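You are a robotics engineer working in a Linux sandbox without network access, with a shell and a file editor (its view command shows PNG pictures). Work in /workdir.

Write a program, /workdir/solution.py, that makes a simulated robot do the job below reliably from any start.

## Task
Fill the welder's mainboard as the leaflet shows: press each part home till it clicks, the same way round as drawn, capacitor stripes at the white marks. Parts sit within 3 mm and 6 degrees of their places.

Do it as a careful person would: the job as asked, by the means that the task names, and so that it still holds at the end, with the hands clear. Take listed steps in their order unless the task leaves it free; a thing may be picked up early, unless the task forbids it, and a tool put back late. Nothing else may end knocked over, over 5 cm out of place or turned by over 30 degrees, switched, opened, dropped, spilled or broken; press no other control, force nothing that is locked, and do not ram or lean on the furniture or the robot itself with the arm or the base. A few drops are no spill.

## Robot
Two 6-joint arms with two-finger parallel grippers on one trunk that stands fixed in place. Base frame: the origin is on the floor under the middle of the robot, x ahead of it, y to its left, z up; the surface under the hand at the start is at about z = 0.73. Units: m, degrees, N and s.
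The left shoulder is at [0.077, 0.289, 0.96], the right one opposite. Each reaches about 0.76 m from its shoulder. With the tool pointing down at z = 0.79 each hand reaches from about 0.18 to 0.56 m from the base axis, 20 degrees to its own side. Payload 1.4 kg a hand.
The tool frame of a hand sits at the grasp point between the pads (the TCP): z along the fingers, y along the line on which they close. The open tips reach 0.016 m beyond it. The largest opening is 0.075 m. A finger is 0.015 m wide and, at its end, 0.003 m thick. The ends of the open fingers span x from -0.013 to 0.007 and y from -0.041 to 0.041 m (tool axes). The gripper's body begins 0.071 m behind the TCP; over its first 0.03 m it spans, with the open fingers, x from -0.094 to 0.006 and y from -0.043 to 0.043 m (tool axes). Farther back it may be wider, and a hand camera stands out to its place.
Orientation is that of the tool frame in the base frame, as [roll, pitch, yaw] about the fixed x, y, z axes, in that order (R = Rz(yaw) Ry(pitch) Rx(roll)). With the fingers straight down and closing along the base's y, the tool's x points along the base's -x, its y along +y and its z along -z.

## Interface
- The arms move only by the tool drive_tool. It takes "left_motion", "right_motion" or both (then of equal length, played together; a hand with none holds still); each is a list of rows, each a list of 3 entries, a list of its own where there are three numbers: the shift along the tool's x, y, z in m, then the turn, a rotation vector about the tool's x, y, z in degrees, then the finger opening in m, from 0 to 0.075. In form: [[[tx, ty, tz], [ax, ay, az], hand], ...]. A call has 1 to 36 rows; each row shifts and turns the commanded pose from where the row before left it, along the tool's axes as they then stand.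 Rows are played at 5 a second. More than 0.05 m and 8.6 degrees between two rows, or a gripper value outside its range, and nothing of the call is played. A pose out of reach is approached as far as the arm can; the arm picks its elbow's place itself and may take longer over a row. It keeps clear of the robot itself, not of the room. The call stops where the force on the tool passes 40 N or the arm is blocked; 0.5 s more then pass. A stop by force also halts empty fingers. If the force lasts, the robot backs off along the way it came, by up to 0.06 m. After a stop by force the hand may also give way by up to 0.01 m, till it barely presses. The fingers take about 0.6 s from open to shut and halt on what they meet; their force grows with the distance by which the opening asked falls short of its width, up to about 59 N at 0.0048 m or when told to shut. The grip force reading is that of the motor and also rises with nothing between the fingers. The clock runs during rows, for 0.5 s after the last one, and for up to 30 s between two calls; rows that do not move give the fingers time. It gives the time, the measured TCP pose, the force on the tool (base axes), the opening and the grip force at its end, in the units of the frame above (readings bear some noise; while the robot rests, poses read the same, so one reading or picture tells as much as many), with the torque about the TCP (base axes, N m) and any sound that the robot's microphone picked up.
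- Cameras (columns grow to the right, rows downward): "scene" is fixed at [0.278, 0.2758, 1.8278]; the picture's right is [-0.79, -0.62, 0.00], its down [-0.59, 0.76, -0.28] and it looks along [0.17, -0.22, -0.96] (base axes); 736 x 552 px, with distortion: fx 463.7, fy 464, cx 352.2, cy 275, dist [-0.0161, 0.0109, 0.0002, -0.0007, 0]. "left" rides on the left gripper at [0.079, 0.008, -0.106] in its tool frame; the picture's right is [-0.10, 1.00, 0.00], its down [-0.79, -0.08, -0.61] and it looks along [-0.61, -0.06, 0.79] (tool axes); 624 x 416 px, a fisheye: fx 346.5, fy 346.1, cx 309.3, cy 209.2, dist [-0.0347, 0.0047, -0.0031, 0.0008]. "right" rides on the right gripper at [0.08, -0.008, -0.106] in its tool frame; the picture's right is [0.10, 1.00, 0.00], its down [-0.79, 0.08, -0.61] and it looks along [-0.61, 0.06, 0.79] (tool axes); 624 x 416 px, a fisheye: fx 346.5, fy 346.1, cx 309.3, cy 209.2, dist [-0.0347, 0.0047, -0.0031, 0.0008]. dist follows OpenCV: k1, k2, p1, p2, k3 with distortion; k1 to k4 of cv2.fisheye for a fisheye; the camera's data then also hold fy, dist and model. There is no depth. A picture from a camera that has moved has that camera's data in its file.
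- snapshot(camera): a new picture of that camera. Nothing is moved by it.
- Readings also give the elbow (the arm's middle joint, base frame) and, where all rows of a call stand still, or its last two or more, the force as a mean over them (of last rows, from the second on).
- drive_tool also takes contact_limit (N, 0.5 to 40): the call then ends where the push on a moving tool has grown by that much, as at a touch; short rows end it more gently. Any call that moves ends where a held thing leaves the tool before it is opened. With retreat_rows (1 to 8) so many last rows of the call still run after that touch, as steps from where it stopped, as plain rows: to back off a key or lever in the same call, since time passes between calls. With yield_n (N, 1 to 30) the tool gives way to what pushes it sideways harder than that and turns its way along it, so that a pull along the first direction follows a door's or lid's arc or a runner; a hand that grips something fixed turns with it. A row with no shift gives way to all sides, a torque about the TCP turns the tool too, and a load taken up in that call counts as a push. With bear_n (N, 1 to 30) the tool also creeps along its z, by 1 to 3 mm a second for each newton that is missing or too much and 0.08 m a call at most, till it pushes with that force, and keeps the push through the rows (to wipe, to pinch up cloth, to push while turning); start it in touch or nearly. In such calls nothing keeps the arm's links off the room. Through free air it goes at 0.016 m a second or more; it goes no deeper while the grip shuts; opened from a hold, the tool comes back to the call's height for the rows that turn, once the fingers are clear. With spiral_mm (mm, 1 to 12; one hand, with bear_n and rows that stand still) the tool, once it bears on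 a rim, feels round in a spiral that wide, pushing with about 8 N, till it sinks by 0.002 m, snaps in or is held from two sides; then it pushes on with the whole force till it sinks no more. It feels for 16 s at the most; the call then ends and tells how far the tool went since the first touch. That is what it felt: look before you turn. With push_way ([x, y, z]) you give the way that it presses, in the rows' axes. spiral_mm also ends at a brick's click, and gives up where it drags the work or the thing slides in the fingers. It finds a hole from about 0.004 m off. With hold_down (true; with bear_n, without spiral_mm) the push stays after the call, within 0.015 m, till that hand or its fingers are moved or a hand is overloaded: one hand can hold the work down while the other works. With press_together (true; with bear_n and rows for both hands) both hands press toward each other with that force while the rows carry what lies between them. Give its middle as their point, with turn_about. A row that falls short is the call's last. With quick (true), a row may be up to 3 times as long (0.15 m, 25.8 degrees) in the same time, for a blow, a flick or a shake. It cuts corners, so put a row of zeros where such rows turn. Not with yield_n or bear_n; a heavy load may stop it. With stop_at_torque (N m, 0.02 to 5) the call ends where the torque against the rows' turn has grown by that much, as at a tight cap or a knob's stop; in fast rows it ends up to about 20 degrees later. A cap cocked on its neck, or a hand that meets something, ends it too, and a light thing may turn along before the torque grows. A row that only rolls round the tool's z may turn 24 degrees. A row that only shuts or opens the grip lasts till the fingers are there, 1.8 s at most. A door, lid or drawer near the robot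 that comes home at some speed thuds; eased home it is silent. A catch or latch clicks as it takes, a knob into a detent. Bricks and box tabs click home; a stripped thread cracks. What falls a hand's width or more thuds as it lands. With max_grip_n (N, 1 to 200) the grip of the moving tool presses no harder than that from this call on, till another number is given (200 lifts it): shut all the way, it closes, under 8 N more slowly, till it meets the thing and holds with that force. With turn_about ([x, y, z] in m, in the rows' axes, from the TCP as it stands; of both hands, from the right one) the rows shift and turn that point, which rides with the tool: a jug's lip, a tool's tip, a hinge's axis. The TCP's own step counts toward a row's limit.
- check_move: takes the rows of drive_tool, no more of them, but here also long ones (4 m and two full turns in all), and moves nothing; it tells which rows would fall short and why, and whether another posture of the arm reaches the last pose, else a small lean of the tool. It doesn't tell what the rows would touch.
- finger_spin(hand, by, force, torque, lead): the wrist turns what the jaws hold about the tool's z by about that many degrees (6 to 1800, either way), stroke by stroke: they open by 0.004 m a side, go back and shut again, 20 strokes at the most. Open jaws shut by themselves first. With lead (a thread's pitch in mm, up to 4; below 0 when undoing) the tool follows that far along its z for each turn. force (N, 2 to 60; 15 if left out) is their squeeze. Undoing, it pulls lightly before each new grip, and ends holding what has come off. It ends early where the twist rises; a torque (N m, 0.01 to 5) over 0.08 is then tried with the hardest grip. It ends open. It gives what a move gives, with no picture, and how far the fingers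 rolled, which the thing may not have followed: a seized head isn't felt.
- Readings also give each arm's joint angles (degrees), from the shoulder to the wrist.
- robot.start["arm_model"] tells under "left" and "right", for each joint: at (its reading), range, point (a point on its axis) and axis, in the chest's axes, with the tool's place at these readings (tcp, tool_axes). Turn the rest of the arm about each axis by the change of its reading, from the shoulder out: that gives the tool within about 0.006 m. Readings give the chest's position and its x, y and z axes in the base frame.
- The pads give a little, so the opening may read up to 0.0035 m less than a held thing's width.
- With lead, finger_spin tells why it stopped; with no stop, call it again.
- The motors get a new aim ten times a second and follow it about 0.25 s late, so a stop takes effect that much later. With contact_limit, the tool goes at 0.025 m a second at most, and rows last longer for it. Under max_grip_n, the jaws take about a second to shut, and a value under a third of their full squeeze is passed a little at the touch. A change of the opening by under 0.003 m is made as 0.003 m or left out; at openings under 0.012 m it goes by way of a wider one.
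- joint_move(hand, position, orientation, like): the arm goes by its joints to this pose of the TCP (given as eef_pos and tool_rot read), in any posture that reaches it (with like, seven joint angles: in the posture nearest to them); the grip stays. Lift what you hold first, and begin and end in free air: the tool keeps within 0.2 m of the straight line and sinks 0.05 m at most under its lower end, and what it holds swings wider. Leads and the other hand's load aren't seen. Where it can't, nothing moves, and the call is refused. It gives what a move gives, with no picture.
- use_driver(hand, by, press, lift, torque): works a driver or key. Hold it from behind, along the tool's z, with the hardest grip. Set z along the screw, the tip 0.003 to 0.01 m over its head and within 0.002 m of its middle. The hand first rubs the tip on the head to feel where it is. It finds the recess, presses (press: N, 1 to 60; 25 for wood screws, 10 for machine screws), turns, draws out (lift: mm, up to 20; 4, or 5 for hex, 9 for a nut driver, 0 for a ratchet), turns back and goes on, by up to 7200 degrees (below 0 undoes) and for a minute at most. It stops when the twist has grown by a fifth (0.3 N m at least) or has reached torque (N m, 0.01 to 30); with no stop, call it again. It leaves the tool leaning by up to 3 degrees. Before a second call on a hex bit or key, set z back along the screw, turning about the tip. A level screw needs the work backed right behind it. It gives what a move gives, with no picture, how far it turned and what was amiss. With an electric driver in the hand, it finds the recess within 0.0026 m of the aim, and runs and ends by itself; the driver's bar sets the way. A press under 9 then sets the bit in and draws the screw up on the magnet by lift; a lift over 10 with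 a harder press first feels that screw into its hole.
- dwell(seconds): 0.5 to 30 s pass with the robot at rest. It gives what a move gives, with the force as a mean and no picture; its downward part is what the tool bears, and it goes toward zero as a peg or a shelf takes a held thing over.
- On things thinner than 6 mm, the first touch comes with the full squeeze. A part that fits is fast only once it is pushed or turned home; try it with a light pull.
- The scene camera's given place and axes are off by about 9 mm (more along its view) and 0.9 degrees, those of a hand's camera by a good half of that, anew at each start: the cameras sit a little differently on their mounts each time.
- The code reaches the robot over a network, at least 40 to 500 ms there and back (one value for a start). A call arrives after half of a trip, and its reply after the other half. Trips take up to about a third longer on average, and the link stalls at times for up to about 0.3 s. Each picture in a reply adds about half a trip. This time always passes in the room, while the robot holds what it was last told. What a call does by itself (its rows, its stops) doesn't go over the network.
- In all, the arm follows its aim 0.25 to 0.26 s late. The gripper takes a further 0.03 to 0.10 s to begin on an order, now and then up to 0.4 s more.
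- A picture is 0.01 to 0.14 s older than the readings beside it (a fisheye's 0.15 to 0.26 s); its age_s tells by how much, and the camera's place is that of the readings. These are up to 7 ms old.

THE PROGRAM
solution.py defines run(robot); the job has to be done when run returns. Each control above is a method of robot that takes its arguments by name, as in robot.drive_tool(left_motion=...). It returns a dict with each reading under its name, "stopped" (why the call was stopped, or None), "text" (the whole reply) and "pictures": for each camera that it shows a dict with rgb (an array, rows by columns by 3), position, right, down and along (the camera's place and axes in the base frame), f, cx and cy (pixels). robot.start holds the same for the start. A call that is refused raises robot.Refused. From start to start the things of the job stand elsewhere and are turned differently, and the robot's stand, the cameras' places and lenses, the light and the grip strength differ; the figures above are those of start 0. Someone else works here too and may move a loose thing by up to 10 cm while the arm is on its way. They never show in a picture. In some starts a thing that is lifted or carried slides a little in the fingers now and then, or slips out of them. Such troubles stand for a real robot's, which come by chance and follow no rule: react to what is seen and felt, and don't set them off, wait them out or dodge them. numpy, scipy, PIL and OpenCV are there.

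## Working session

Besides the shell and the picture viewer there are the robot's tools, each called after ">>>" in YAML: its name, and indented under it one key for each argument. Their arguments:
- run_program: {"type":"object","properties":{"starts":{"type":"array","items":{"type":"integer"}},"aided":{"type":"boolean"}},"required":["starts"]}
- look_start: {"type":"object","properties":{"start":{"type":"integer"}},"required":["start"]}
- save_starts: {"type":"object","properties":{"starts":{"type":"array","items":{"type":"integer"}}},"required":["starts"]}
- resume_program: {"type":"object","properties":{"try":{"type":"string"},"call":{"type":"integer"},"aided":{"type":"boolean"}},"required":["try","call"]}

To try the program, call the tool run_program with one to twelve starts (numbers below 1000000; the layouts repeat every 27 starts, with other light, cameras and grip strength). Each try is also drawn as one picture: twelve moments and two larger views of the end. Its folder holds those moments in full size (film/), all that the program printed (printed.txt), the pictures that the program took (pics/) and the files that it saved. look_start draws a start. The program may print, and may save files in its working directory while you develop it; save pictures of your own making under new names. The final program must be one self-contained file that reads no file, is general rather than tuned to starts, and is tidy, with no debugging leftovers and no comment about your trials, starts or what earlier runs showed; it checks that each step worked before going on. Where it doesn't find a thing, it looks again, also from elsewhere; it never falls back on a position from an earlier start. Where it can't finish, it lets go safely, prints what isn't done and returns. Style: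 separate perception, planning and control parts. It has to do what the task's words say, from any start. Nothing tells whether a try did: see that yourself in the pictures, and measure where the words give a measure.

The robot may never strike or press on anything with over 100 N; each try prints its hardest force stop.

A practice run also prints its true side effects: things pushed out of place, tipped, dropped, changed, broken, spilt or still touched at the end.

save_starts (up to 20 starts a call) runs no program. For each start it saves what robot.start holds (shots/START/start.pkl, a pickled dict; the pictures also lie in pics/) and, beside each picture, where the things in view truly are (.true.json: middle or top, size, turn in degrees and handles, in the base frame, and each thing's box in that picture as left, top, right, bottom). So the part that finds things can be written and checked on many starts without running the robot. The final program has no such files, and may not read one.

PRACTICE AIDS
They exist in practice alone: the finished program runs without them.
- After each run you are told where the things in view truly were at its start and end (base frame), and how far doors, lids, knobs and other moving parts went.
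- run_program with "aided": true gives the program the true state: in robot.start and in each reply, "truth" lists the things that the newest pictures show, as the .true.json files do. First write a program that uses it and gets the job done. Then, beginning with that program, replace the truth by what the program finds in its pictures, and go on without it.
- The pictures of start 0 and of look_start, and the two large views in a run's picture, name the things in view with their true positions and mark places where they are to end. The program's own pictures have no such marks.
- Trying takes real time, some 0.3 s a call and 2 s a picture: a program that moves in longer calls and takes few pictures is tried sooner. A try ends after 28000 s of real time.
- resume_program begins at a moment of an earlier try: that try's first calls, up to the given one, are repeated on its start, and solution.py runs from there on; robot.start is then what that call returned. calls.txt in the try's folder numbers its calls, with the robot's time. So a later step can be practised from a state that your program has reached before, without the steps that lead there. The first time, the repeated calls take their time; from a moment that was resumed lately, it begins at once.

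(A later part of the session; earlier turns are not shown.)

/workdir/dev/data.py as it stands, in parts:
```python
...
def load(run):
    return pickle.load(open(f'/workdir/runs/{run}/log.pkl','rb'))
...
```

```bash
cd /workdir/runs; sed -n 260,584p 013_start0/say.txt | grep -v -E ' (down|hover|aim|look|F7|F13) ' | sed -e 's/; the commanded pose is now the measured one//' -e 's/(hand on something outside)//' | cut -c1-120
```

```text
 616 sweep  [-0.2 -0.3  1.3] [-11.5   4.5   0.6] b0.70 p0.82/0.81 -6.9 
 618 sweep  [-0.3  0.4  1.2] [-11.5   4.5   0.7] b0.70 p0.85/0.81 -7.5 
 621 F19    [-0.2 -5.4 -3.2] [-0.1 -0.1  0.3]  SNAP
 623 end    [-1.3 -0.2 -2.9] [-7.5  0.2 -0.5] b0.68 p0.74/0.81 -8.5 SLIP SNAP
 623 RESULT C6 0
 625 PLAN Q1 right tilt 30 cost 0.5 [ 0.421 -0.311  0.724] 
 633 shut 31.1 [ 0.1 -0.2  0.6 -0.3 -0.4 -0.3]
 647 touch  [ 3.1 -4.  19.1] [11.5  6.4 -0.6] b0.67 p0.89/0.67 -13.8 
 649 sweep  [-0.2  0.3 14.7] [11.2  6.2 -0.5] b0.66 p0.84/0.59 -13.7 
 651 sweep  [-0.3  0.2 14.6] [11.   6.  -0.4] b0.67 p0.84/0.60 -13.5 
 654 F19    [ 2.  -4.6 -3.6] [ 0.  -0.1 -0. ]  SNAP
 656 end    [-0.1 -5.   1. ] [1.2 0.6 0.1] b0.66 p0.84/0.60 -20.7 SNAP
 656 RESULT Q1 0
 658 PLAN Q2 right tilt 35 cost 7.2 [ 0.403 -0.155  0.723] 
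 666 shut 31.1 [ 0.1  0.5  0.4 -0.1  0.2 -0.2]
 678 touch  [ 3.4 -5.8 19.1] [11.7  6.   0.7] b0.65 p0.85/0.72 -9.8 
 680 sweep  [-0.3 -0.4 16. ] [11.6  5.9  0.2] b0.67 p0.82/0.70 2.2 
 682 sweep  [-0.3 -0.2 14.5] [11.3  5.8  0. ] b0.66 p0.77/0.59 1.1 
 685 F19    [ 2.3 -5.3 -4. ] [ 0.1 -0.3  0.2]  SNAP
 687 end    [ 0.1 -1.4 -1. ] [-0.2  0.1 -0.4] b0.59 p0.89/0.64 -15.3 SNAP
 687 RESULT Q2 0
 689 PLAN G1 right tilt 25 cost 0.2 [ 0.588 -0.378  0.723] 
 698 shut 52.9 [-1.   1.1  0.3  0.1  0.3  0.3]
 711 touch  [-2.9 -6.8 10. ] [-11.5   2.3   0.2] b0.85 p0.62/0.67 -5.6 
 713 sweep  [ 0.  -6.5 13.1] [-11.6   1.3   1. ] b0.86 p0.66/0.67 -3.3 
 715 sweep  [ 0.3 -1.9  5.2] [-15.4   2.3   0.9] b0.86 p0.62/0.78 -3.3 SLIP 
 718 end    [ 37.4 -41.    5.3] [ 9.1  0.9 -3. ] b0.67 p0.93/0.93 5.1 
 729 touch  [-4.3 -5.2  4.2] [-13.2   4.1   0.1] b0.84 p0.89/0.88 3.5 
 731 sweep  [-0.7  0.6  0.9] [-14.7   4.6   0.7] b0.87 p0.88/0.86 -1.5 
 733 sweep  [-0.5  0.5  0.9] [-14.9   4.5   0.7] b0.87 p0.88/0.88 -0.4 
 736 end    [ 52.2 -74.8  -0.3] [ 7.2  0.3 -3.3] b0.67 p0.70/0.65 0.5 
 751 touch  [-3.   1.1  7.1] [-12.4   3.6  -0.7] b0.88 p0.81/0.74 -1.1 
 753 sweep  [3.  5.1 5.8] [-12.9   3.5  -0.7] b0.89 p0.85/0.85 2.1 
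 763 touch  [-5.  -2.8  3.3] [-15.8   4.7   0.6] b0.86 p0.90/0.90 2.5 
 765 sweep  [-0.3 -0.   2. ] [-16.8   4.7   0.3] b0.88 p0.88/0.87 -2.1 
 767 sweep  [-0.5 -0.4 -0.2] [-17.4   4.8   1.2] b0.87 p0.87/0.87 2.1 
 768 !! stopped in row 9 (right hand): the force on the tool passed its limit at 40 N (the readings are from after the s
 770 end    [  99.6 -170.6  -17.4] [16.3  1.3  2.7] b0.78 p0.75/0.92 14.7 SLIP 
 775 RESULT G1 put back
 784 PLAN G1 right tilt 25 cost 0.2 [ 0.37  -0.356  0.727] 
 792 shut 52.9 [ 1.2 -0.9  0.6 -0.1 -0.4  0.2]
 807 touch  [-3.8 -7.2 10.8] [-10.9   1.8  -0.7] b0.84 p0.60/0.53 -4.4 
 809 sweep  [-2.5 -3.9  8.5] [-11.9   2.5  -0. ] b0.85 p0.66/0.68 -6.4 
 811 sweep  [ 2.6 -8.7 15.3] [-10.6   0.5  -0.9] b0.86 p0.63/0.67 -2.5 
 814 end    [-0.3  1.3  4.7] [8.1 4.8 1.6] b0.71 p0.95/0.95 1.6 
 827 touch  [-5.2 -2.1  3.8] [-13.7   4.3   0.4] b0.85 p0.88/0.88 -2.6 
 829 sweep  [-0.4  0.3  2.5] [-13.8   4.2   0.8] b0.87 p0.90/0.90 -1.9 
 831 sweep  [-0.5  0.   0.5] [-14.3   4.4   1.8] b0.87 p0.88/0.88 -2.2 
 832 !! stopped in row 7 (right hand): the force on the tool passed its limit at 40 N (the readings are from after the s
 834 end    [ 33.8 -15.6  31.5] [20.8  6.5 -2.4] b0.73 p0.81/0.81 7.3 
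 844 !! stopped in row 7 (right hand): the arm was blocked []
 845 !! stopped in row 6 (right hand): the arm was blocked []
 846 !! stopped in row 6 (right hand): the arm was blocked []
 847 !! stopped in row 6 (right hand): the arm was blocked []
 851 touch  [  3.8 -16.5  33.4] [-12.5   2.6  -0.2] b0.84 p0.88/0.65 -11.3 
 853 sweep  [ 19.9 -46.7  -2.9] [-19.   -0.4  -0.9] b0.20 p0.77/0.79 3.5 
 864 !! stopped in row 7 (right hand): the arm was blocked []
 865 !! stopped in row 3 (right hand): the force on the tool passed its limit at 40 N (the readings are from after the s
 866 !! stopped in row 6 (right hand): the arm was blocked []
 867 !! stopped in row 7 (right hand): the arm was blocked []
 868 !! stopped in row 6 (right hand): the arm was blocked []
 871 touch  [ -0.4 -16.7   4.7] [-10.8   7.4  -0.5] b0.79 p0.85/0.85 2.7 
 873 sweep  [  6.9 -14.7  -0.7] [-11.8   7.    0.3] b0.83 p0.83/0.83 3.6 
 878 RESULT G1 put back
 887 PLAN G1 right tilt 25 cost 0.2 [ 0.559 -0.319  0.725] 
 889 PLAN G1 right tilt 25 cost 0.2 [ 0.441 -0.24   0.725] 
 898 shut 52.9 [-1.6 -0.8 -0.7 -0.1  0.1  0.1]
 911 touch  [-4.4 -0.6  3.5] [-11.    3.4   0.5] b0.86 p0.88/0.87 -3.4 
 913 sweep  [-0.3  0.3  3.4] [-11.4   3.5   0.3] b0.87 p0.89/0.88 -3.6 
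 915 sweep  [-0.1  0.4  3.5] [-11.4   3.3   0.4] b0.87 p0.89/0.88 -3.2 
 919 end    [ 19.5 -23.7   4.4] [-1.7 -4.  -1.4] b0.77 p0.79/0.79 -2.0 
 931 touch  [-4.7 -4.3  4.7] [-13.    4.2   0.7] b0.85 p0.88/0.88 -1.0 
 933 sweep  [-0.1  0.2  3. ] [-13.3   4.    0.6] b0.87 p0.90/0.88 -6.2 
 935 sweep  [-0.1  0.1  3.1] [-13.8   3.9   0.5] b0.87 p0.90/0.88 -4.3 
 936 !! stopped in row 11 (right hand): the force on the tool passed its limit at 40 N (the readings are from after the 
 938 end    [ 109.4 -201.8  -34.6] [10.2 -0.4 -5.1] b0.74 p0.96/0.96 6.0 
 949 !! stopped in row 8 (right hand): the arm was blocked []
 951 !! stopped in row 6 (right hand): the arm was blocked ['out of reach, approached as far as the arm can: row 5 (row 
 952 !! stopped in row 6 (right hand): the arm was blocked []
 955 touch  [  1.9 -10.6  18.5] [-12.    2.4   0.3] b0.83 p0.89/0.89 6.3 
 957 sweep  [ 15.8 -15.   -2.1] [-14.7   1.8   0.2] b0.82 p0.84/0.85 7.5 
 967 !! stopped in row 7 (right hand): the arm was blocked []
 968 !! stopped in row 8 (right hand): the arm was blocked []
 969 !! stopped in row 6 (right hand): the arm was blocked []
 970 !! stopped in row 6 (right hand): the arm was blocked []
 971 !! stopped in row 7 (right hand): the arm was blocked []
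 974 touch  [  2.5 -20.7   7.1] [-12.8   6.2  -0. ] b0.82 p0.86/0.86 -0.3 
 976 sweep  [ 10.9 -20.7  -1.3] [-13.4   5.5   0.5] b0.81 p0.83/0.83 0.3 
 981 RESULT G1 put back
 990 PLAN G2 right tilt 20 cost 0.0 [ 0.545 -0.324  0.725] 
1002 shut 52.9 [ 0.7  0.5  1.7  0.1 -0.3  0.2]
1013 touch  [ 3.8 -3.8  2.7] [-11.2  -3.6  -0.5] b0.75 p0.83/0.84 -1.6 
1015 sweep  [-0.1 -0.7  0.3] [-10.4  -3.5  -0.6] b0.73 p0.83/0.84 -0.4 
1017 sweep  [-0.1 -0.8  0.3] [-10.5  -3.5  -0.6] b0.73 p0.83/0.85 -0.2 
1021 end    [ 0.2 -0.1 -0.7] [-0.2 -0.2 -1.5] b0.71 p0.86/0.84 -9.8 SNAP
1021 RESULT G2 0
1023 PLAN L1 right tilt 40 cost 5.0 [ 0.669 -0.18   0.721] DETOUR
1033 shut 31.7 [-1.6  0.5 -1.   0.5  0.3  0. ]
1043 PLAN L1 right tilt 35 cost 1.1 [ 0.56  -0.32   0.725] 
1051 shut 35.9 [ 0.4 -0.7  1.2 -0.2  0.  -0.2]
1067 touch  [-2.9 -5.3  2.2] [-10.7   4.4  -0.1] b0.87 p0.74/0.73 4.4 
1069 sweep  [-0.5  1.3  1.3] [-9.9  4.4 -0.2] b0.89 p0.74/0.69 10.5 
1071 sweep  [-0.5  3.3  0.5] [-9.9  4.5 -0.2] b0.89 p0.73/0.73 4.9 
1074 F19    [ 1.4 -4.  -5.4] [-0.7 -0.1  0.2]  
1075 !! stopped in row 3 (right hand): the arm was blocked []
1077 end    [-0.2  4.9 -0. ] [1.5 0.3 0.5] b0.76 p0.73/0.71 11.2 
1092 touch  [-3.8 -5.4  2.2] [-12.2   5.2  -0.3] b0.88 p0.73/0.67 8.7 
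1094 sweep  [-0.6  2.3  0.5] [-12.3   5.8   0.1] b0.88 p0.70/0.71 4.7 
1096 sweep  [-0.7  3.5  0.4] [-12.2   5.8   0.5] b0.88 p0.70/0.71 4.4 
1099 end    [  74.6 -101.4  -21.4] [32.9 -0.7 -6.4] b0.70 p0.41/0.63 32.8 SLIP 
1107 !! stopped in row 6 (right hand): the arm was blocked []
1108 !! stopped in row 7 (right hand): the arm was blocked ['out of reach, approached as far as the arm can: row 7 (row 
1109 !! stopped in row 6 (right hand): the arm was blocked []
1110 !! stopped in row 6 (right hand): the arm was blocked []
1111 !! stopped in row 6 (right hand): the arm was blocked []
1114 touch  [ 19.6 -76.1   8.1] [ 0.5 16.2 -1.7] b0.80 p0.39/0.32 -6.6 
1116 sweep  [ 20.2 -76.6   9.1] [ 0.2 16.3 -2.6] b0.80 p0.38/0.32 -5.3 
1127 !! stopped in row 7 (right hand): the arm was blocked []
1128 !! None ['out of reach, approached as far as the arm can: row 3 (row 3: joint 4 at its end (1 is at the shoulder); 
1131 !! stopped in row 7 (right hand): the force on the tool passed its limit at 51 N (the readings are from after the s
1132 !! stopped in row 6 (right hand): the force on the tool passed its limit at 67 N (the readings are from after the s
1133 !! stopped in row 6 (right hand): the arm was blocked  []
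1136 touch  [  29.7 -163.     9.2] [-21.2  14.4  -2.3] b0.82 p0.40/0.39 -1.1 
1138 sweep  [  36.3 -155.6   12.9] [-12.1  12.2   0.7] b0.84 p0.22/0.38 9.1 SLIP 
1144 RESULT L1 put back
1147 !! stopped in row 6 (right hand): the arm was blocked []
1148 !! stopped in row 5 (right hand): the force on the tool passed its limit at 43 N (the readings are from after the s
1149 !! None ['out of reach, approached as far as the arm can: row 1 (row 1: joint 4 at its end (1 is at the shoulder); 
1150 !! None ['out of reach, approached as far as the arm can: row 1 (row 1: joint 4 at its end (1 is at the shoulder); 
1151 !! None ['out of reach, approached as far as the arm can: row 1 (row 1: joint 4 at its end (1 is at the shoulder); 
1152 !! None ['out of reach, approached as far as the arm can: row 1 (row 1: joint 4 at its end (1 is at the shoulder); 
1155 PLAN L1 right tilt 35 cost 1.1 [ 0.449 -0.318  0.725] 
1165 shut 35.7 [-0.1  1.9  1.2  0.4  0.8  0.4]
1181 touch  [-1.5 -4.2  2.6] [-8.5  3.4  0.1] b0.86 p0.78/0.73 8.9 
1183 sweep  [-0.1 -2.6  2.5] [-8.1  3.5  0.4] b0.88 p0.78/0.72 10.5 
1185 sweep  [-0.2 -2.5  2.6] [-8.   3.5  0.7] b0.88 p0.77/0.72 9.5 
1188 !! stopped in row 7 (right hand): the arm was blocked []
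1190 end    [-0.5  4.9 -1.9] [0.2 0.3 0.4] b0.73 p0.81/0.72 14.2 SNAP
1190 RESULT L1 0
1194 PLAN T1 right tilt 35 cost 1.3 [ 0.538 -0.225  0.723] 
1206 shut 43.7 [ 1.8 -0.2  3.9  0.3 -1.3  0.1]
1219 touch  [-3.6 -2.8  3.6] [-6.2  3.5  0.5] b0.75 p0.84/0.84 -0.6 
1221 sweep  [-0.4 -1.6  3. ] [-6.7  3.4 -0. ] b0.76 p0.84/0.84 -0.8 
1223 sweep  [-0.3 -1.5  2.7] [-7.1  3.3 -0.1] b0.76 p0.85/0.85 -0.8 
1227 end    [-0.8  0.7  1.3] [0.1 0.6 0.1] b0.67 p0.87/0.88 -1.9 SNAP
1227 RESULT T1 0
1229 PLAN C4 left tilt 40 cost 2.2 [0.546 0.275 0.724] 
1239 shut 33.4 [-1.2 -0.5 -0.2 -0.1 -1.3 -0.4]
1246 !! None ['out of reach, approached as far as the arm can: row 1 (row 1: the arm is stretched; short by 0.022 m and 
1257 touch  [ 0.2 -4.5  5.3] [-5.4  0.5  0.7] b0.75 p0.89/0.89 0.1 
1259 sweep  [ 0.5 -3.2  5.5] [-5.2  0.8  0.2] b0.77 p0.87/0.87 0.7 
1261 sweep  [0.4 0.9 4.5] [-4.9  1.  -0.7] b0.78 p0.88/0.88 0.4 
1264 !! stopped in row 7 (left hand): the arm was blocked []
1266 end    [-0.5 -0.6 -0.5] [-0.7 -0.   0.7] b0.69 p0.80/0.80 -5.6 SNAP
1266 RESULT C4 0
1271 PLAN C3 left tilt 35 cost 1.3 [0.558 0.368 0.724] 
1280 shut 33.6 [-0.2 -0.4 -0.4 -0.4  0.2  0.1]
1292 touch  [-1.2 -5.5  4.9] [-5.9  1.2 -0.2] b0.73 p0.93/0.93 -1.2 
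1294 sweep  [0.7 1.  3.3] [-5.7  1.4 -1.2] b0.72 p0.92/0.92 -1.1 
1296 sweep  [0.7 1.  3.3] [-5.8  1.5 -1.2] b0.72 p0.92/0.93 -1.1 
1299 F19    [-1.1 -5.8 -6.8] [-0.4 -0.1 -0.2]  SNAP
1301 end    [ 0.2  0.6 -0.1] [ 1.3 -0.9  0.1] b0.69 p0.90/0.78 -2.3 SNAP
1301 RESULT C3 0
1303 PLAN C2 left tilt 30 cost 0.6 [0.553 0.482 0.722] 
1313 shut 33.8 [-0.9  0.1 -1.  -0.6 -0.3 -0.1]
1328 touch  [ 0.2 -4.4  3.4] [-6.5  0.2  0.3] b0.77 p0.94/0.95 -1.6 
1330 sweep  [0.2 1.8 2.6] [-6.5  0.4 -0.2] b0.77 p0.94/0.94 -1.7 
1332 sweep  [0.3 1.9 2.2] [-6.5  0.4 -0.2] b0.77 p0.94/0.94 -1.4 
1335 F19    [-0.8 -5.5 -9.2] [-0.7 -0.1  0. ]  SNAP
1337 end    [ 0.3  2.8 -1.3] [ 0.7 -0.3  0.1] b0.79 p0.95/0.95 -1.7 SNAP
1337 RESULT C2 0
1339 PLAN C1 left tilt 35 cost 2.9 [0.669 0.214 0.721] 
1348 shut 33.8 [ 0.5  0.2  0.2 -0.8 -0.2 -0.5]
1363 touch  [ 0.2 -3.4  4.4] [-6.3  0.5 -0.3] b0.83 p0.84/0.77 -1.1 
1365 sweep  [-0.6  0.3  3.8] [-6.4  0.9 -0.4] b0.83 p0.81/0.81 -0.8 
1367 sweep  [-0.6  0.2  3.7] [-6.7  0.9 -0.6] b0.82 p0.80/0.80 -0.8 
1370 F19    [-1.8 -4.4 -4.3] [-0.   0.2 -0. ]  SNAP
1372 end    [-0.6  0.4  0.3] [ 1.6 -0.3 -0. ] b0.80 p0.83/0.83 -0.5 SNAP
1372 RESULT C1 0
```

```bash
cd /workdir/runs; head -30 013_start0/calls.txt | cut -c1-220; cat 013_start0/printed.txt | head -20; python3 - <<'E'
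import pickle
st,L=pickle.load(open('013_start0/log.pkl','rb'))
for t,n,k in L:
    if t=='call' and n in (174,175,176,198,199): print(n,k['name'],k['args'],'\n',k['reply']['text'],'\n')
E
```

```text
1 5.7 s joint_move
2 6.9 s dwell
3 7.8 s joint_move
4 9.0 s dwell
5 11.8 s drive_tool
6 11.9 s snapshot
7 16.4 s drive_tool
8 16.6 s snapshot
9 19.5 s drive_tool
10 19.6 s snapshot
11 26.1 s drive_tool
12 26.2 s snapshot
13 31.3 s drive_tool
14 31.4 s snapshot
15 36.1 s drive_tool
16 36.2 s snapshot
17 39.6 s drive_tool
18 42.5 s drive_tool
19 42.5 s snapshot
20 47.3 s drive_tool
21 47.4 s snapshot
22 50.5 s drive_tool
23 50.6 s snapshot
24 57.1 s drive_tool
25 57.2 s snapshot
26 62.2 s drive_tool
27 62.3 s snapshot
28 66.8 s drive_tool
29 66.9 s snapshot
30 71.4 s drive_tool
Not seated: F2, G1
cpu 321 D1:put:back C5:put:back G1:put:back G1:put:back G1:put:back L1:put:back
174 drive_tool {'left_motion': [[[0.01, 0.0035, 0.0063], [-1.75, 0.98, 0.41], 0.0], [[0.01, 0.0035, 0.0062], [-1.77, 0.95, 0.44], 0.0], [[0.0, 0.0, -0.0], [0.0, -0.0, -0.0], 0.0]]} 
 clock: 297.7
left_eef_pos: [0.5239, 0.0558, 0.7792]
left_tool_rot: [178.5, 21.8, 177.0]
left_force: [1.1, 0.6, 22.9]
left_ft_torque: [-0.11, 0.2, -0.01]
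left_opening: 0.0329
left_finger_force: 58.2
left_joint angles: [29.2, 58.0, 0.0, 64.2, 38.7, 100.8, 24.7]
left_elbow: [0.2729, 0.181, 1.1]
right_eef_pos: [0.3133, -0.4632, 0.9635]
right_tool_rot: [-179.0, -4.6, -177.4]
right_force: [-0.9, 0.6, -1.2]
right_ft_torque: [0.02, -0.07, -0.04]
right_opening: 0.0
right_finger_force: 44.9
right_joint angles: [-26.9, 17.8, 0.0, 88.6, 77.1, 93.1, -29.5]
right_elbow: [0.15, -0.346, 1.211]
left joints allow a turn about the tool's z of: [150.0, -90.0]
chest position: [-0.0004, 0.0001, 0.9599]
chest axes: [[1.0, 0.0, 0.0004], [0.0, 1.0, 0.0], [-0.0004, 0.0, 1.0]] 

175 drive_tool {'left_motion': [[[0.0194, 0.0051, 0.0168], [-0.91, 3.58, 0.54], 0.0], [[0.0189, 0.005, 0.0168], [-0.91, 3.59, 0.49], 0.0], [[0.0, 0.0, -0.0], [0.0, 0.0, 0.0], 0.0]]} 
 clock: 299.0
left_eef_pos: [0.5287, 0.055, 0.7854]
left_tool_rot: [178.9, 23.0, 177.3]
left_force: [-3.1, 1.9, 4.4]
left_ft_torque: [0.06, 0.01, 0.01]
left_opening: 0.0329
left_finger_force: 58.7
left_joint angles: [29.1, 57.4, 0.0, 64.2, 38.0, 101.0, 24.6]
left_elbow: [0.272, 0.1822, 1.102]
right_eef_pos: [0.3136, -0.4631, 0.9635]
right_tool_rot: [-179.0, -4.5, -177.5]
right_force: [-0.2, 0.2, 0.5]
right_ft_torque: [-0.01, -0.02, 0.02]
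right_opening: 0.0
right_finger_force: 45.8
right_joint angles: [-26.9, 17.8, 0.0, 88.6, 77.0, 93.1, -29.4]
right_elbow: [0.15, -0.346, 1.211]
left joints allow a turn about the tool's z of: [140.0, -90.0]
chest position: [-0.0001, 0.0001, 0.9599]
chest axes: [[1.0, 0.0, 0.0001], [0.0, 1.0, 0.0], [-0.0001, 0.0, 1.0]]
stops so far: 1
stopped in row 3 (left hand): the arm was blocked (hand on something outside); the commanded pose is now the measured one 

176 drive_tool {'left_motion': [[[-0.0014, 0.0001, -0.0007], [-0.01, -0.23, -0.05], 0.0], [[-0.0014, 0.0002, -0.0007], [-0.01, -0.22, -0.07], 0.0], [[-0.0013, 0.0002, -0.0007], [-0.02, -0.23, -0.08], 0.0], [[-0.0, -0.0, 0.0], [0.0, 0.0, -0.0], 0.0]]} 
 clock: 300.4
left_eef_pos: [0.5295, 0.0554, 0.7862]
left_tool_rot: [178.9, 23.1, 177.4]
left_force: [-4.9, 2.1, 1.4]
left_ft_torque: [-0.07, -0.07, 0.02]
left_opening: 0.0329
left_finger_force: 59.2
left_joint angles: [29.0, 57.3, 0.0, 64.2, 38.1, 101.1, 24.6]
left_elbow: [0.272, 0.1819, 1.103]
right_eef_pos: [0.3136, -0.4632, 0.9635]
right_tool_rot: [-179.0, -4.5, -177.5]
right_force: [0.2, -0.3, -0.7]
right_ft_torque: [-0.02, -0.04, -0.04]
right_opening: 0.0
right_finger_force: 45.0
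right_joint angles: [-26.9, 17.8, 0.0, 88.6, 77.0, 93.1, -29.4]
right_elbow: [0.15, -0.346, 1.211]
left joints allow a turn about the tool's z of: [140.0, -90.0]
chest position: [-0.0, 0.0001, 0.9599]
chest axes: [[1.0, 0.0, 0.0], [0.0, 1.0, 0.0], [0.0, 0.0, 1.0]]
stops so far: 1 

198 drive_tool {'left_motion': [[[0.009, 0.0026, 0.0049], [-1.38, 0.91, 0.24], 0.0], [[0.009, 0.0027, 0.0048], [-1.38, 0.88, 0.26], 0.0], [[-0.0, 0.0, 0.0], [-0.0, -0.0, -0.0], 0.0]]} 
 clock: 331.6
left_eef_pos: [0.5241, 0.0555, 0.7791]
left_tool_rot: [178.5, 21.7, 177.1]
left_force: [6.2, -2.3, 25.4]
left_ft_torque: [0.02, 0.76, -0.2]
left_opening: 0.0329
left_finger_force: 58.8
left_joint angles: [29.2, 58.2, 0.0, 63.9, 38.9, 100.8, 24.8]
left_elbow: [0.273, 0.181, 1.0989]
right_eef_pos: [0.3136, -0.4631, 0.9635]
right_tool_rot: [-179.0, -4.5, -177.5]
right_force: [-0.6, -0.4, 0.9]
right_ft_torque: [-0.02, -0.02, -0.03]
right_opening: 0.0
right_finger_force: 45.4
right_joint angles: [-26.9, 17.8, 0.0, 88.6, 77.0, 93.1, -29.4]
right_elbow: [0.15, -0.346, 1.211]
left joints allow a turn about the tool's z of: [150.0, -90.0]
chest position: [-0.0003, 0.0, 0.9599]
chest axes: [[1.0, 0.0, 0.0004], [0.0, 1.0, 0.0001], [-0.0004, -0.0001, 1.0]]
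heard: snap
stops so far: 1 

199 drive_tool {'left_motion': [[[-0.0334, -0.008, -0.0287], [2.95, -5.67, -1.1], 0.0], [[-0.0345, -0.0082, -0.0287], [2.89, -5.71, -1.07], 0.0], [[-0.0357, -0.0085, -0.0287], [2.82, -5.75, -1.04], 0.0], [[-0.0, 0.0, -0.0], [0.0, 0.0, -0.0], 0.0]]} 
 clock: 333.0
left_eef_pos: [0.5298, 0.0548, 0.7869]
left_tool_rot: [178.9, 23.0, 177.4]
left_force: [2.2, -1.8, 1.5]
left_ft_torque: [-0.07, -0.04, -0.01]
left_opening: 0.0329
left_finger_force: 58.3
left_joint angles: [29.0, 57.6, 0.0, 63.5, 38.6, 101.0, 24.7]
left_elbow: [0.272, 0.1821, 1.1021]
right_eef_pos: [0.3136, -0.4632, 0.9635]
right_tool_rot: [-179.0, -4.5, -177.5]
right_force: [-1.1, -0.4, 0.4]
right_ft_torque: [-0.02, 0.02, 0.0]
right_opening: 0.0
right_finger_force: 45.3
right_joint angles: [-26.9, 17.8, 0.0, 88.6, 77.0, 93.1, -29.4]
right_elbow: [0.15, -0.346, 1.211]
left joints allow a turn about the tool's z of: [140.0, -90.0]
chest position: [-0.0001, 0.0001, 0.9599]
chest axes: [[1.0, 0.0, 0.0001], [0.0, 1.0, 0.0], [-0.0001, 0.0, 1.0]]
heard: pop
stops so far: 1 
```

```bash
cd /workdir/runs; python3 - <<'E'
import pickle,collections,re,os,glob
for s in range(4):
    st,L=pickle.load(open(f'013_start{s}/log.pkl','rb'))
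    C=collections.Counter(); rows=0
    for t,n,k in L:
        if t=='call':
            C[k['name'],tuple((k['reply'].get('pictures') or {}).keys())]+=1
            for a,v in k['args'].items():
                if a.endswith('motion'): rows+=len(v)
            clock=k['reply'].get('clock')
    print(s,dict(C),'rows',rows,'clock',clock)
    fs=sorted(glob.glob(f'013_start{s}/pics/*.png')); print(len(fs),fs[:5],[round(os.path.getmtime(f)-os.path.getmtime(fs[0])) for f in fs[::40]])
    print([ (n,re.findall('heard: (.*)',k['reply']['text'])[0]) for t,n,k in L if t=='call' and 'heard' in k['reply'].get('text','')])
E
ls -la --time-style=full-iso 013_start0 012_start0 011_start0 | head -40
```

```text
0 {('joint_move', ()): 24, ('dwell', ()): 24, ('drive_tool', ()): 917, ('snapshot', ('right',)): 249, ('snapshot', ('left',)): 161} rows 6123 clock 2202.2
413 ['013_start0/pics/000_left.png', '013_start0/pics/000_right.png', '013_start0/pics/000_scene.png', '013_start0/pics/008_right.png', '013_start0/pics/010_right.png'] [0, 0, 0, 0, 0, 0, 0, 0, 0, 0, 0]
[(58, 'snap'), (140, 'snap'), (198, 'snap'), (199, 'pop'), (247, 'snap'), (248, 'pop'), (288, 'snap'), (322, 'snap'), (353, 'snap'), (393, 'snap'), (431, 'snap'), (588, 'snap'), (621, 'snap'), (654, 'snap'), (685, 'snap'), (1019, 'snap'), (1188, 'snap'), (1225, 'snap'), (1264, 'snap'), (1299, 'snap'), (1335, 'snap'), (1370, 'snap')]
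1 {('joint_move', ()): 34, ('dwell', ()): 34, ('drive_tool', ()): 1050, ('snapshot', ('right',)): 237, ('snapshot', ('left',)): 255} rows 7380 clock 2973.3
495 ['013_start1/pics/000_left.png', '013_start1/pics/000_right.png', '013_start1/pics/000_scene.png', '013_start1/pics/008_right.png', '013_start1/pics/010_right.png'] [0, 0, 0, 0, 0, 0, 0, 0, 0, 0, 0, 0, 0]
[(58, 'snap'), (89, 'snap'), (120, 'snap'), (150, 'snap'), (185, 'snap'), (217, 'snap'), (288, 'snap'), (322, 'snap'), (475, 'snap'), (524, 'snap'), (639, 'snap'), (924, 'snap'), (957, 'snap'), (1033, 'pop, pop'), (1223, 'snap'), (1262, 'pop'), (1321, 'pop'), (1504, 'snap'), (1541, 'snap'), (1575, 'snap'), (1605, 'snap')]
2 {('joint_move', ()): 20, ('dwell', ()): 20, ('drive_tool', ()): 1146, ('snapshot', ('right',)): 395, ('snapshot', ('left',)): 158} rows 7887 clock 2885.1
556 ['013_start2/pics/000_left.png', '013_start2/pics/000_right.png', '013_start2/pics/000_scene.png', '013_start2/pics/008_right.png', '013_start2/pics/010_right.png'] [0, 0, 0, 0, 0, 0, 0, 0, 0, 0, 0, 0, 0, 0]
[(68, 'snap'), (168, 'snap'), (202, 'snap'), (301, 'snap'), (350, 'snap'), (381, 'snap'), (413, 'snap'), (445, 'snap'), (761, 'snap'), (807, 'pop'), (891, 'snap'), (921, 'snap'), (1080, 'pop'), (1399, 'pop'), (1549, 'snap'), (1669, 'pop'), (1671, 'snap')]
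3 {('joint_move', ()): 34, ('dwell', ()): 34, ('drive_tool', ()): 1202, ('snapshot', ('right',)): 330, ('snapshot', ('left',)): 221} rows 8458 clock 3503.8
554 ['013_start3/pics/000_left.png', '013_start3/pics/000_right.png', '013_start3/pics/000_scene.png', '013_start3/pics/008_right.png', '013_start3/pics/010_right.png'] [0, 0, 0, 0, 0, 0, 0, 0, 0, 0, 0, 0, 0, 0]
[(149, 'snap'), (194, 'snap'), (331, 'snap'), (363, 'snap'), (396, 'snap'), (427, 'snap'), (586, 'snap'), (858, 'snap'), (903, 'snap'), (1086, 'pop'), (1142, 'snap'), (1308, 'pop'), (1579, 'pop'), (1616, 'pop'), (1710, 'snap'), (1747, 'snap'), (1779, 'snap'), (1816, 'snap')]
011_start0:
total 5560
drwxr-xr-x  4 agent agent    4096 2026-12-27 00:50:19.634300987 +0000 .
drwxr-xr-x 34 agent agent    4096 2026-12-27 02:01:11.560956786 +0000 ..
-rw-r--r--  1 agent agent    6693 1970-01-01 00:00:00.000000000 +0000 calls.txt
drwxr-xr-x  2 agent agent    4096 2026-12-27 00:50:19.110300968 +0000 film
-rw-r--r--  1 agent agent 1410701 1970-01-01 00:00:00.000000000 +0000 film.png
-rw-r--r--  1 agent agent 4151336 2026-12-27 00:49:42.114299615 +0000 log.pkl
drwxr-xr-x  2 agent agent   12288 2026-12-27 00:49:37.798871165 +0000 pics
-rw-r--r--  1 agent agent   11244 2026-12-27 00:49:42.114299615 +0000 printed.txt
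-rw-r--r--  1 agent agent   80795 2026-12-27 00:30:23.374115724 +0000 solution.py

012_start0:
total 1300
drwxr-xr-x  4 agent agent    4096 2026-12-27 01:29:23.450386651 +0000 .
drwxr-xr-x 34 agent agent    4096 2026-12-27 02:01:11.560956786 +0000 ..
-rw-r--r--  1 agent agent    3648 1970-01-01 00:00:00.000000000 +0000 calls.txt
-rw-r--r--  1 agent agent   33333 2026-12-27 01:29:11.182197010 +0000 cm.pkl
drwxr-xr-x  2 agent agent    4096 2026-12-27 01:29:23.390386649 +0000 film
-rw-r--r--  1 agent agent 1186373 1970-01-01 00:00:00.000000000 +0000 film.png
drwxr-xr-x  2 agent agent    4096 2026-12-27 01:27:41.621424348 +0000 pics
-rw-r--r--  1 agent agent     282 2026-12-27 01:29:11.182197010 +0000 printed.txt
-rw-r--r--  1 agent agent   80029 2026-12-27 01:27:40.962600977 +0000 solution.py

013_start0:
total 10412
drwxr-xr-x  4 agent agent    4096 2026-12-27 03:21:26.942632390 +0000 .
drwxr-xr-x 34 agent agent    4096 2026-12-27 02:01:11.560956786 +0000 ..
-rw-r--r--  1 agent agent   31660 1970-01-01 00:00:00.000000000 +0000 calls.txt
drwxr-xr-x  2 agent agent    4096 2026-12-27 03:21:26.146632360 +0000 film
-rw-r--r--  1 agent agent 1419616 1970-01-01 00:00:00.000000000 +0000 film.png
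-rw-r--r--  1 agent agent 9008753 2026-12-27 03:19:46.194628707 +0000 log.pkl
drwxr-xr-x  2 agent agent   36864 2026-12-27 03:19:35.431498364 +0000 pics
-rw-r--r--  1 agent agent      99 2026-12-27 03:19:46.206628708 +0000 printed.txt
-rw-r--r--  1 agent agent   39453 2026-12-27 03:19:36.289095323 +0000 say.txt
-rw-r--r--  1 agent agent   93171 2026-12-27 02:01:11.537810758 +0000 solution.py
```

```bash
cd /workdir/runs; for d in 009_* 010_* 011_* 012_* 013_*; do a=$(stat -c %Y $d/solution.py); b=$(stat -c %Y $d/printed.txt); n=$(wc -l < $d/calls.txt); p=$(grep -c snapshot $d/calls.txt); t=$(tail -1 $d/calls.txt | awk '{print $2}'); echo $d wall $((b-a)) calls $n pics $p sim $t $(grep -o 'cpu [0-9]*' $d/printed.txt); done; nproc; uptime
```

```text
009_start0 wall 91 calls 28 pics 12 sim 43.5 cpu 8
009_start1 wall 88 calls 28 pics 12 sim 45.4 cpu 8
009_start2 wall 99 calls 28 pics 12 sim 41.8 cpu 8
009_start3 wall 94 calls 28 pics 12 sim 47.3 cpu 8
009_start4 wall 89 calls 28 pics 12 sim 43.3 cpu 8
009_start5 wall 104 calls 28 pics 12 sim 55.5 cpu 9
010_start0 wall 795 calls 202 pics 42 sim 303.0 cpu 27
010_start1 wall 1177 calls 311 pics 62 sim 484.0 cpu 38
010_start3 wall 1220 calls 316 pics 62 sim 503.3 cpu 35
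010_start4 wall 890 calls 219 pics 45 sim 353.9 cpu 55
011_start0 wall 1159 calls 307 pics 95 sim 514.5 cpu 52
011_start1 wall 1207 calls 305 pics 89 sim 552.3 cpu 51
011_start3 wall 2083 calls 539 pics 143 sim 1020.4 cpu 91
011_start4 wall 1858 calls 538 pics 142 sim 901.1 cpu 65
012_start0 wall 91 calls 172 pics 0 sim 26.2
013_start0 wall 4715 calls 1375 pics 410 sim 2202.2 cpu 321
013_start1 wall 6441 calls 1610 pics 492 sim 2973.3 cpu 574
013_start2 wall 6745 calls 1739 pics 553 sim 2885.1 cpu 581
013_start3 wall 7316 calls 1821 pics 551 sim 3503.8 cpu 700
2
 04:08:33 up  6:08,  0 users,  load average: 0.18, 0.11, 0.18
```

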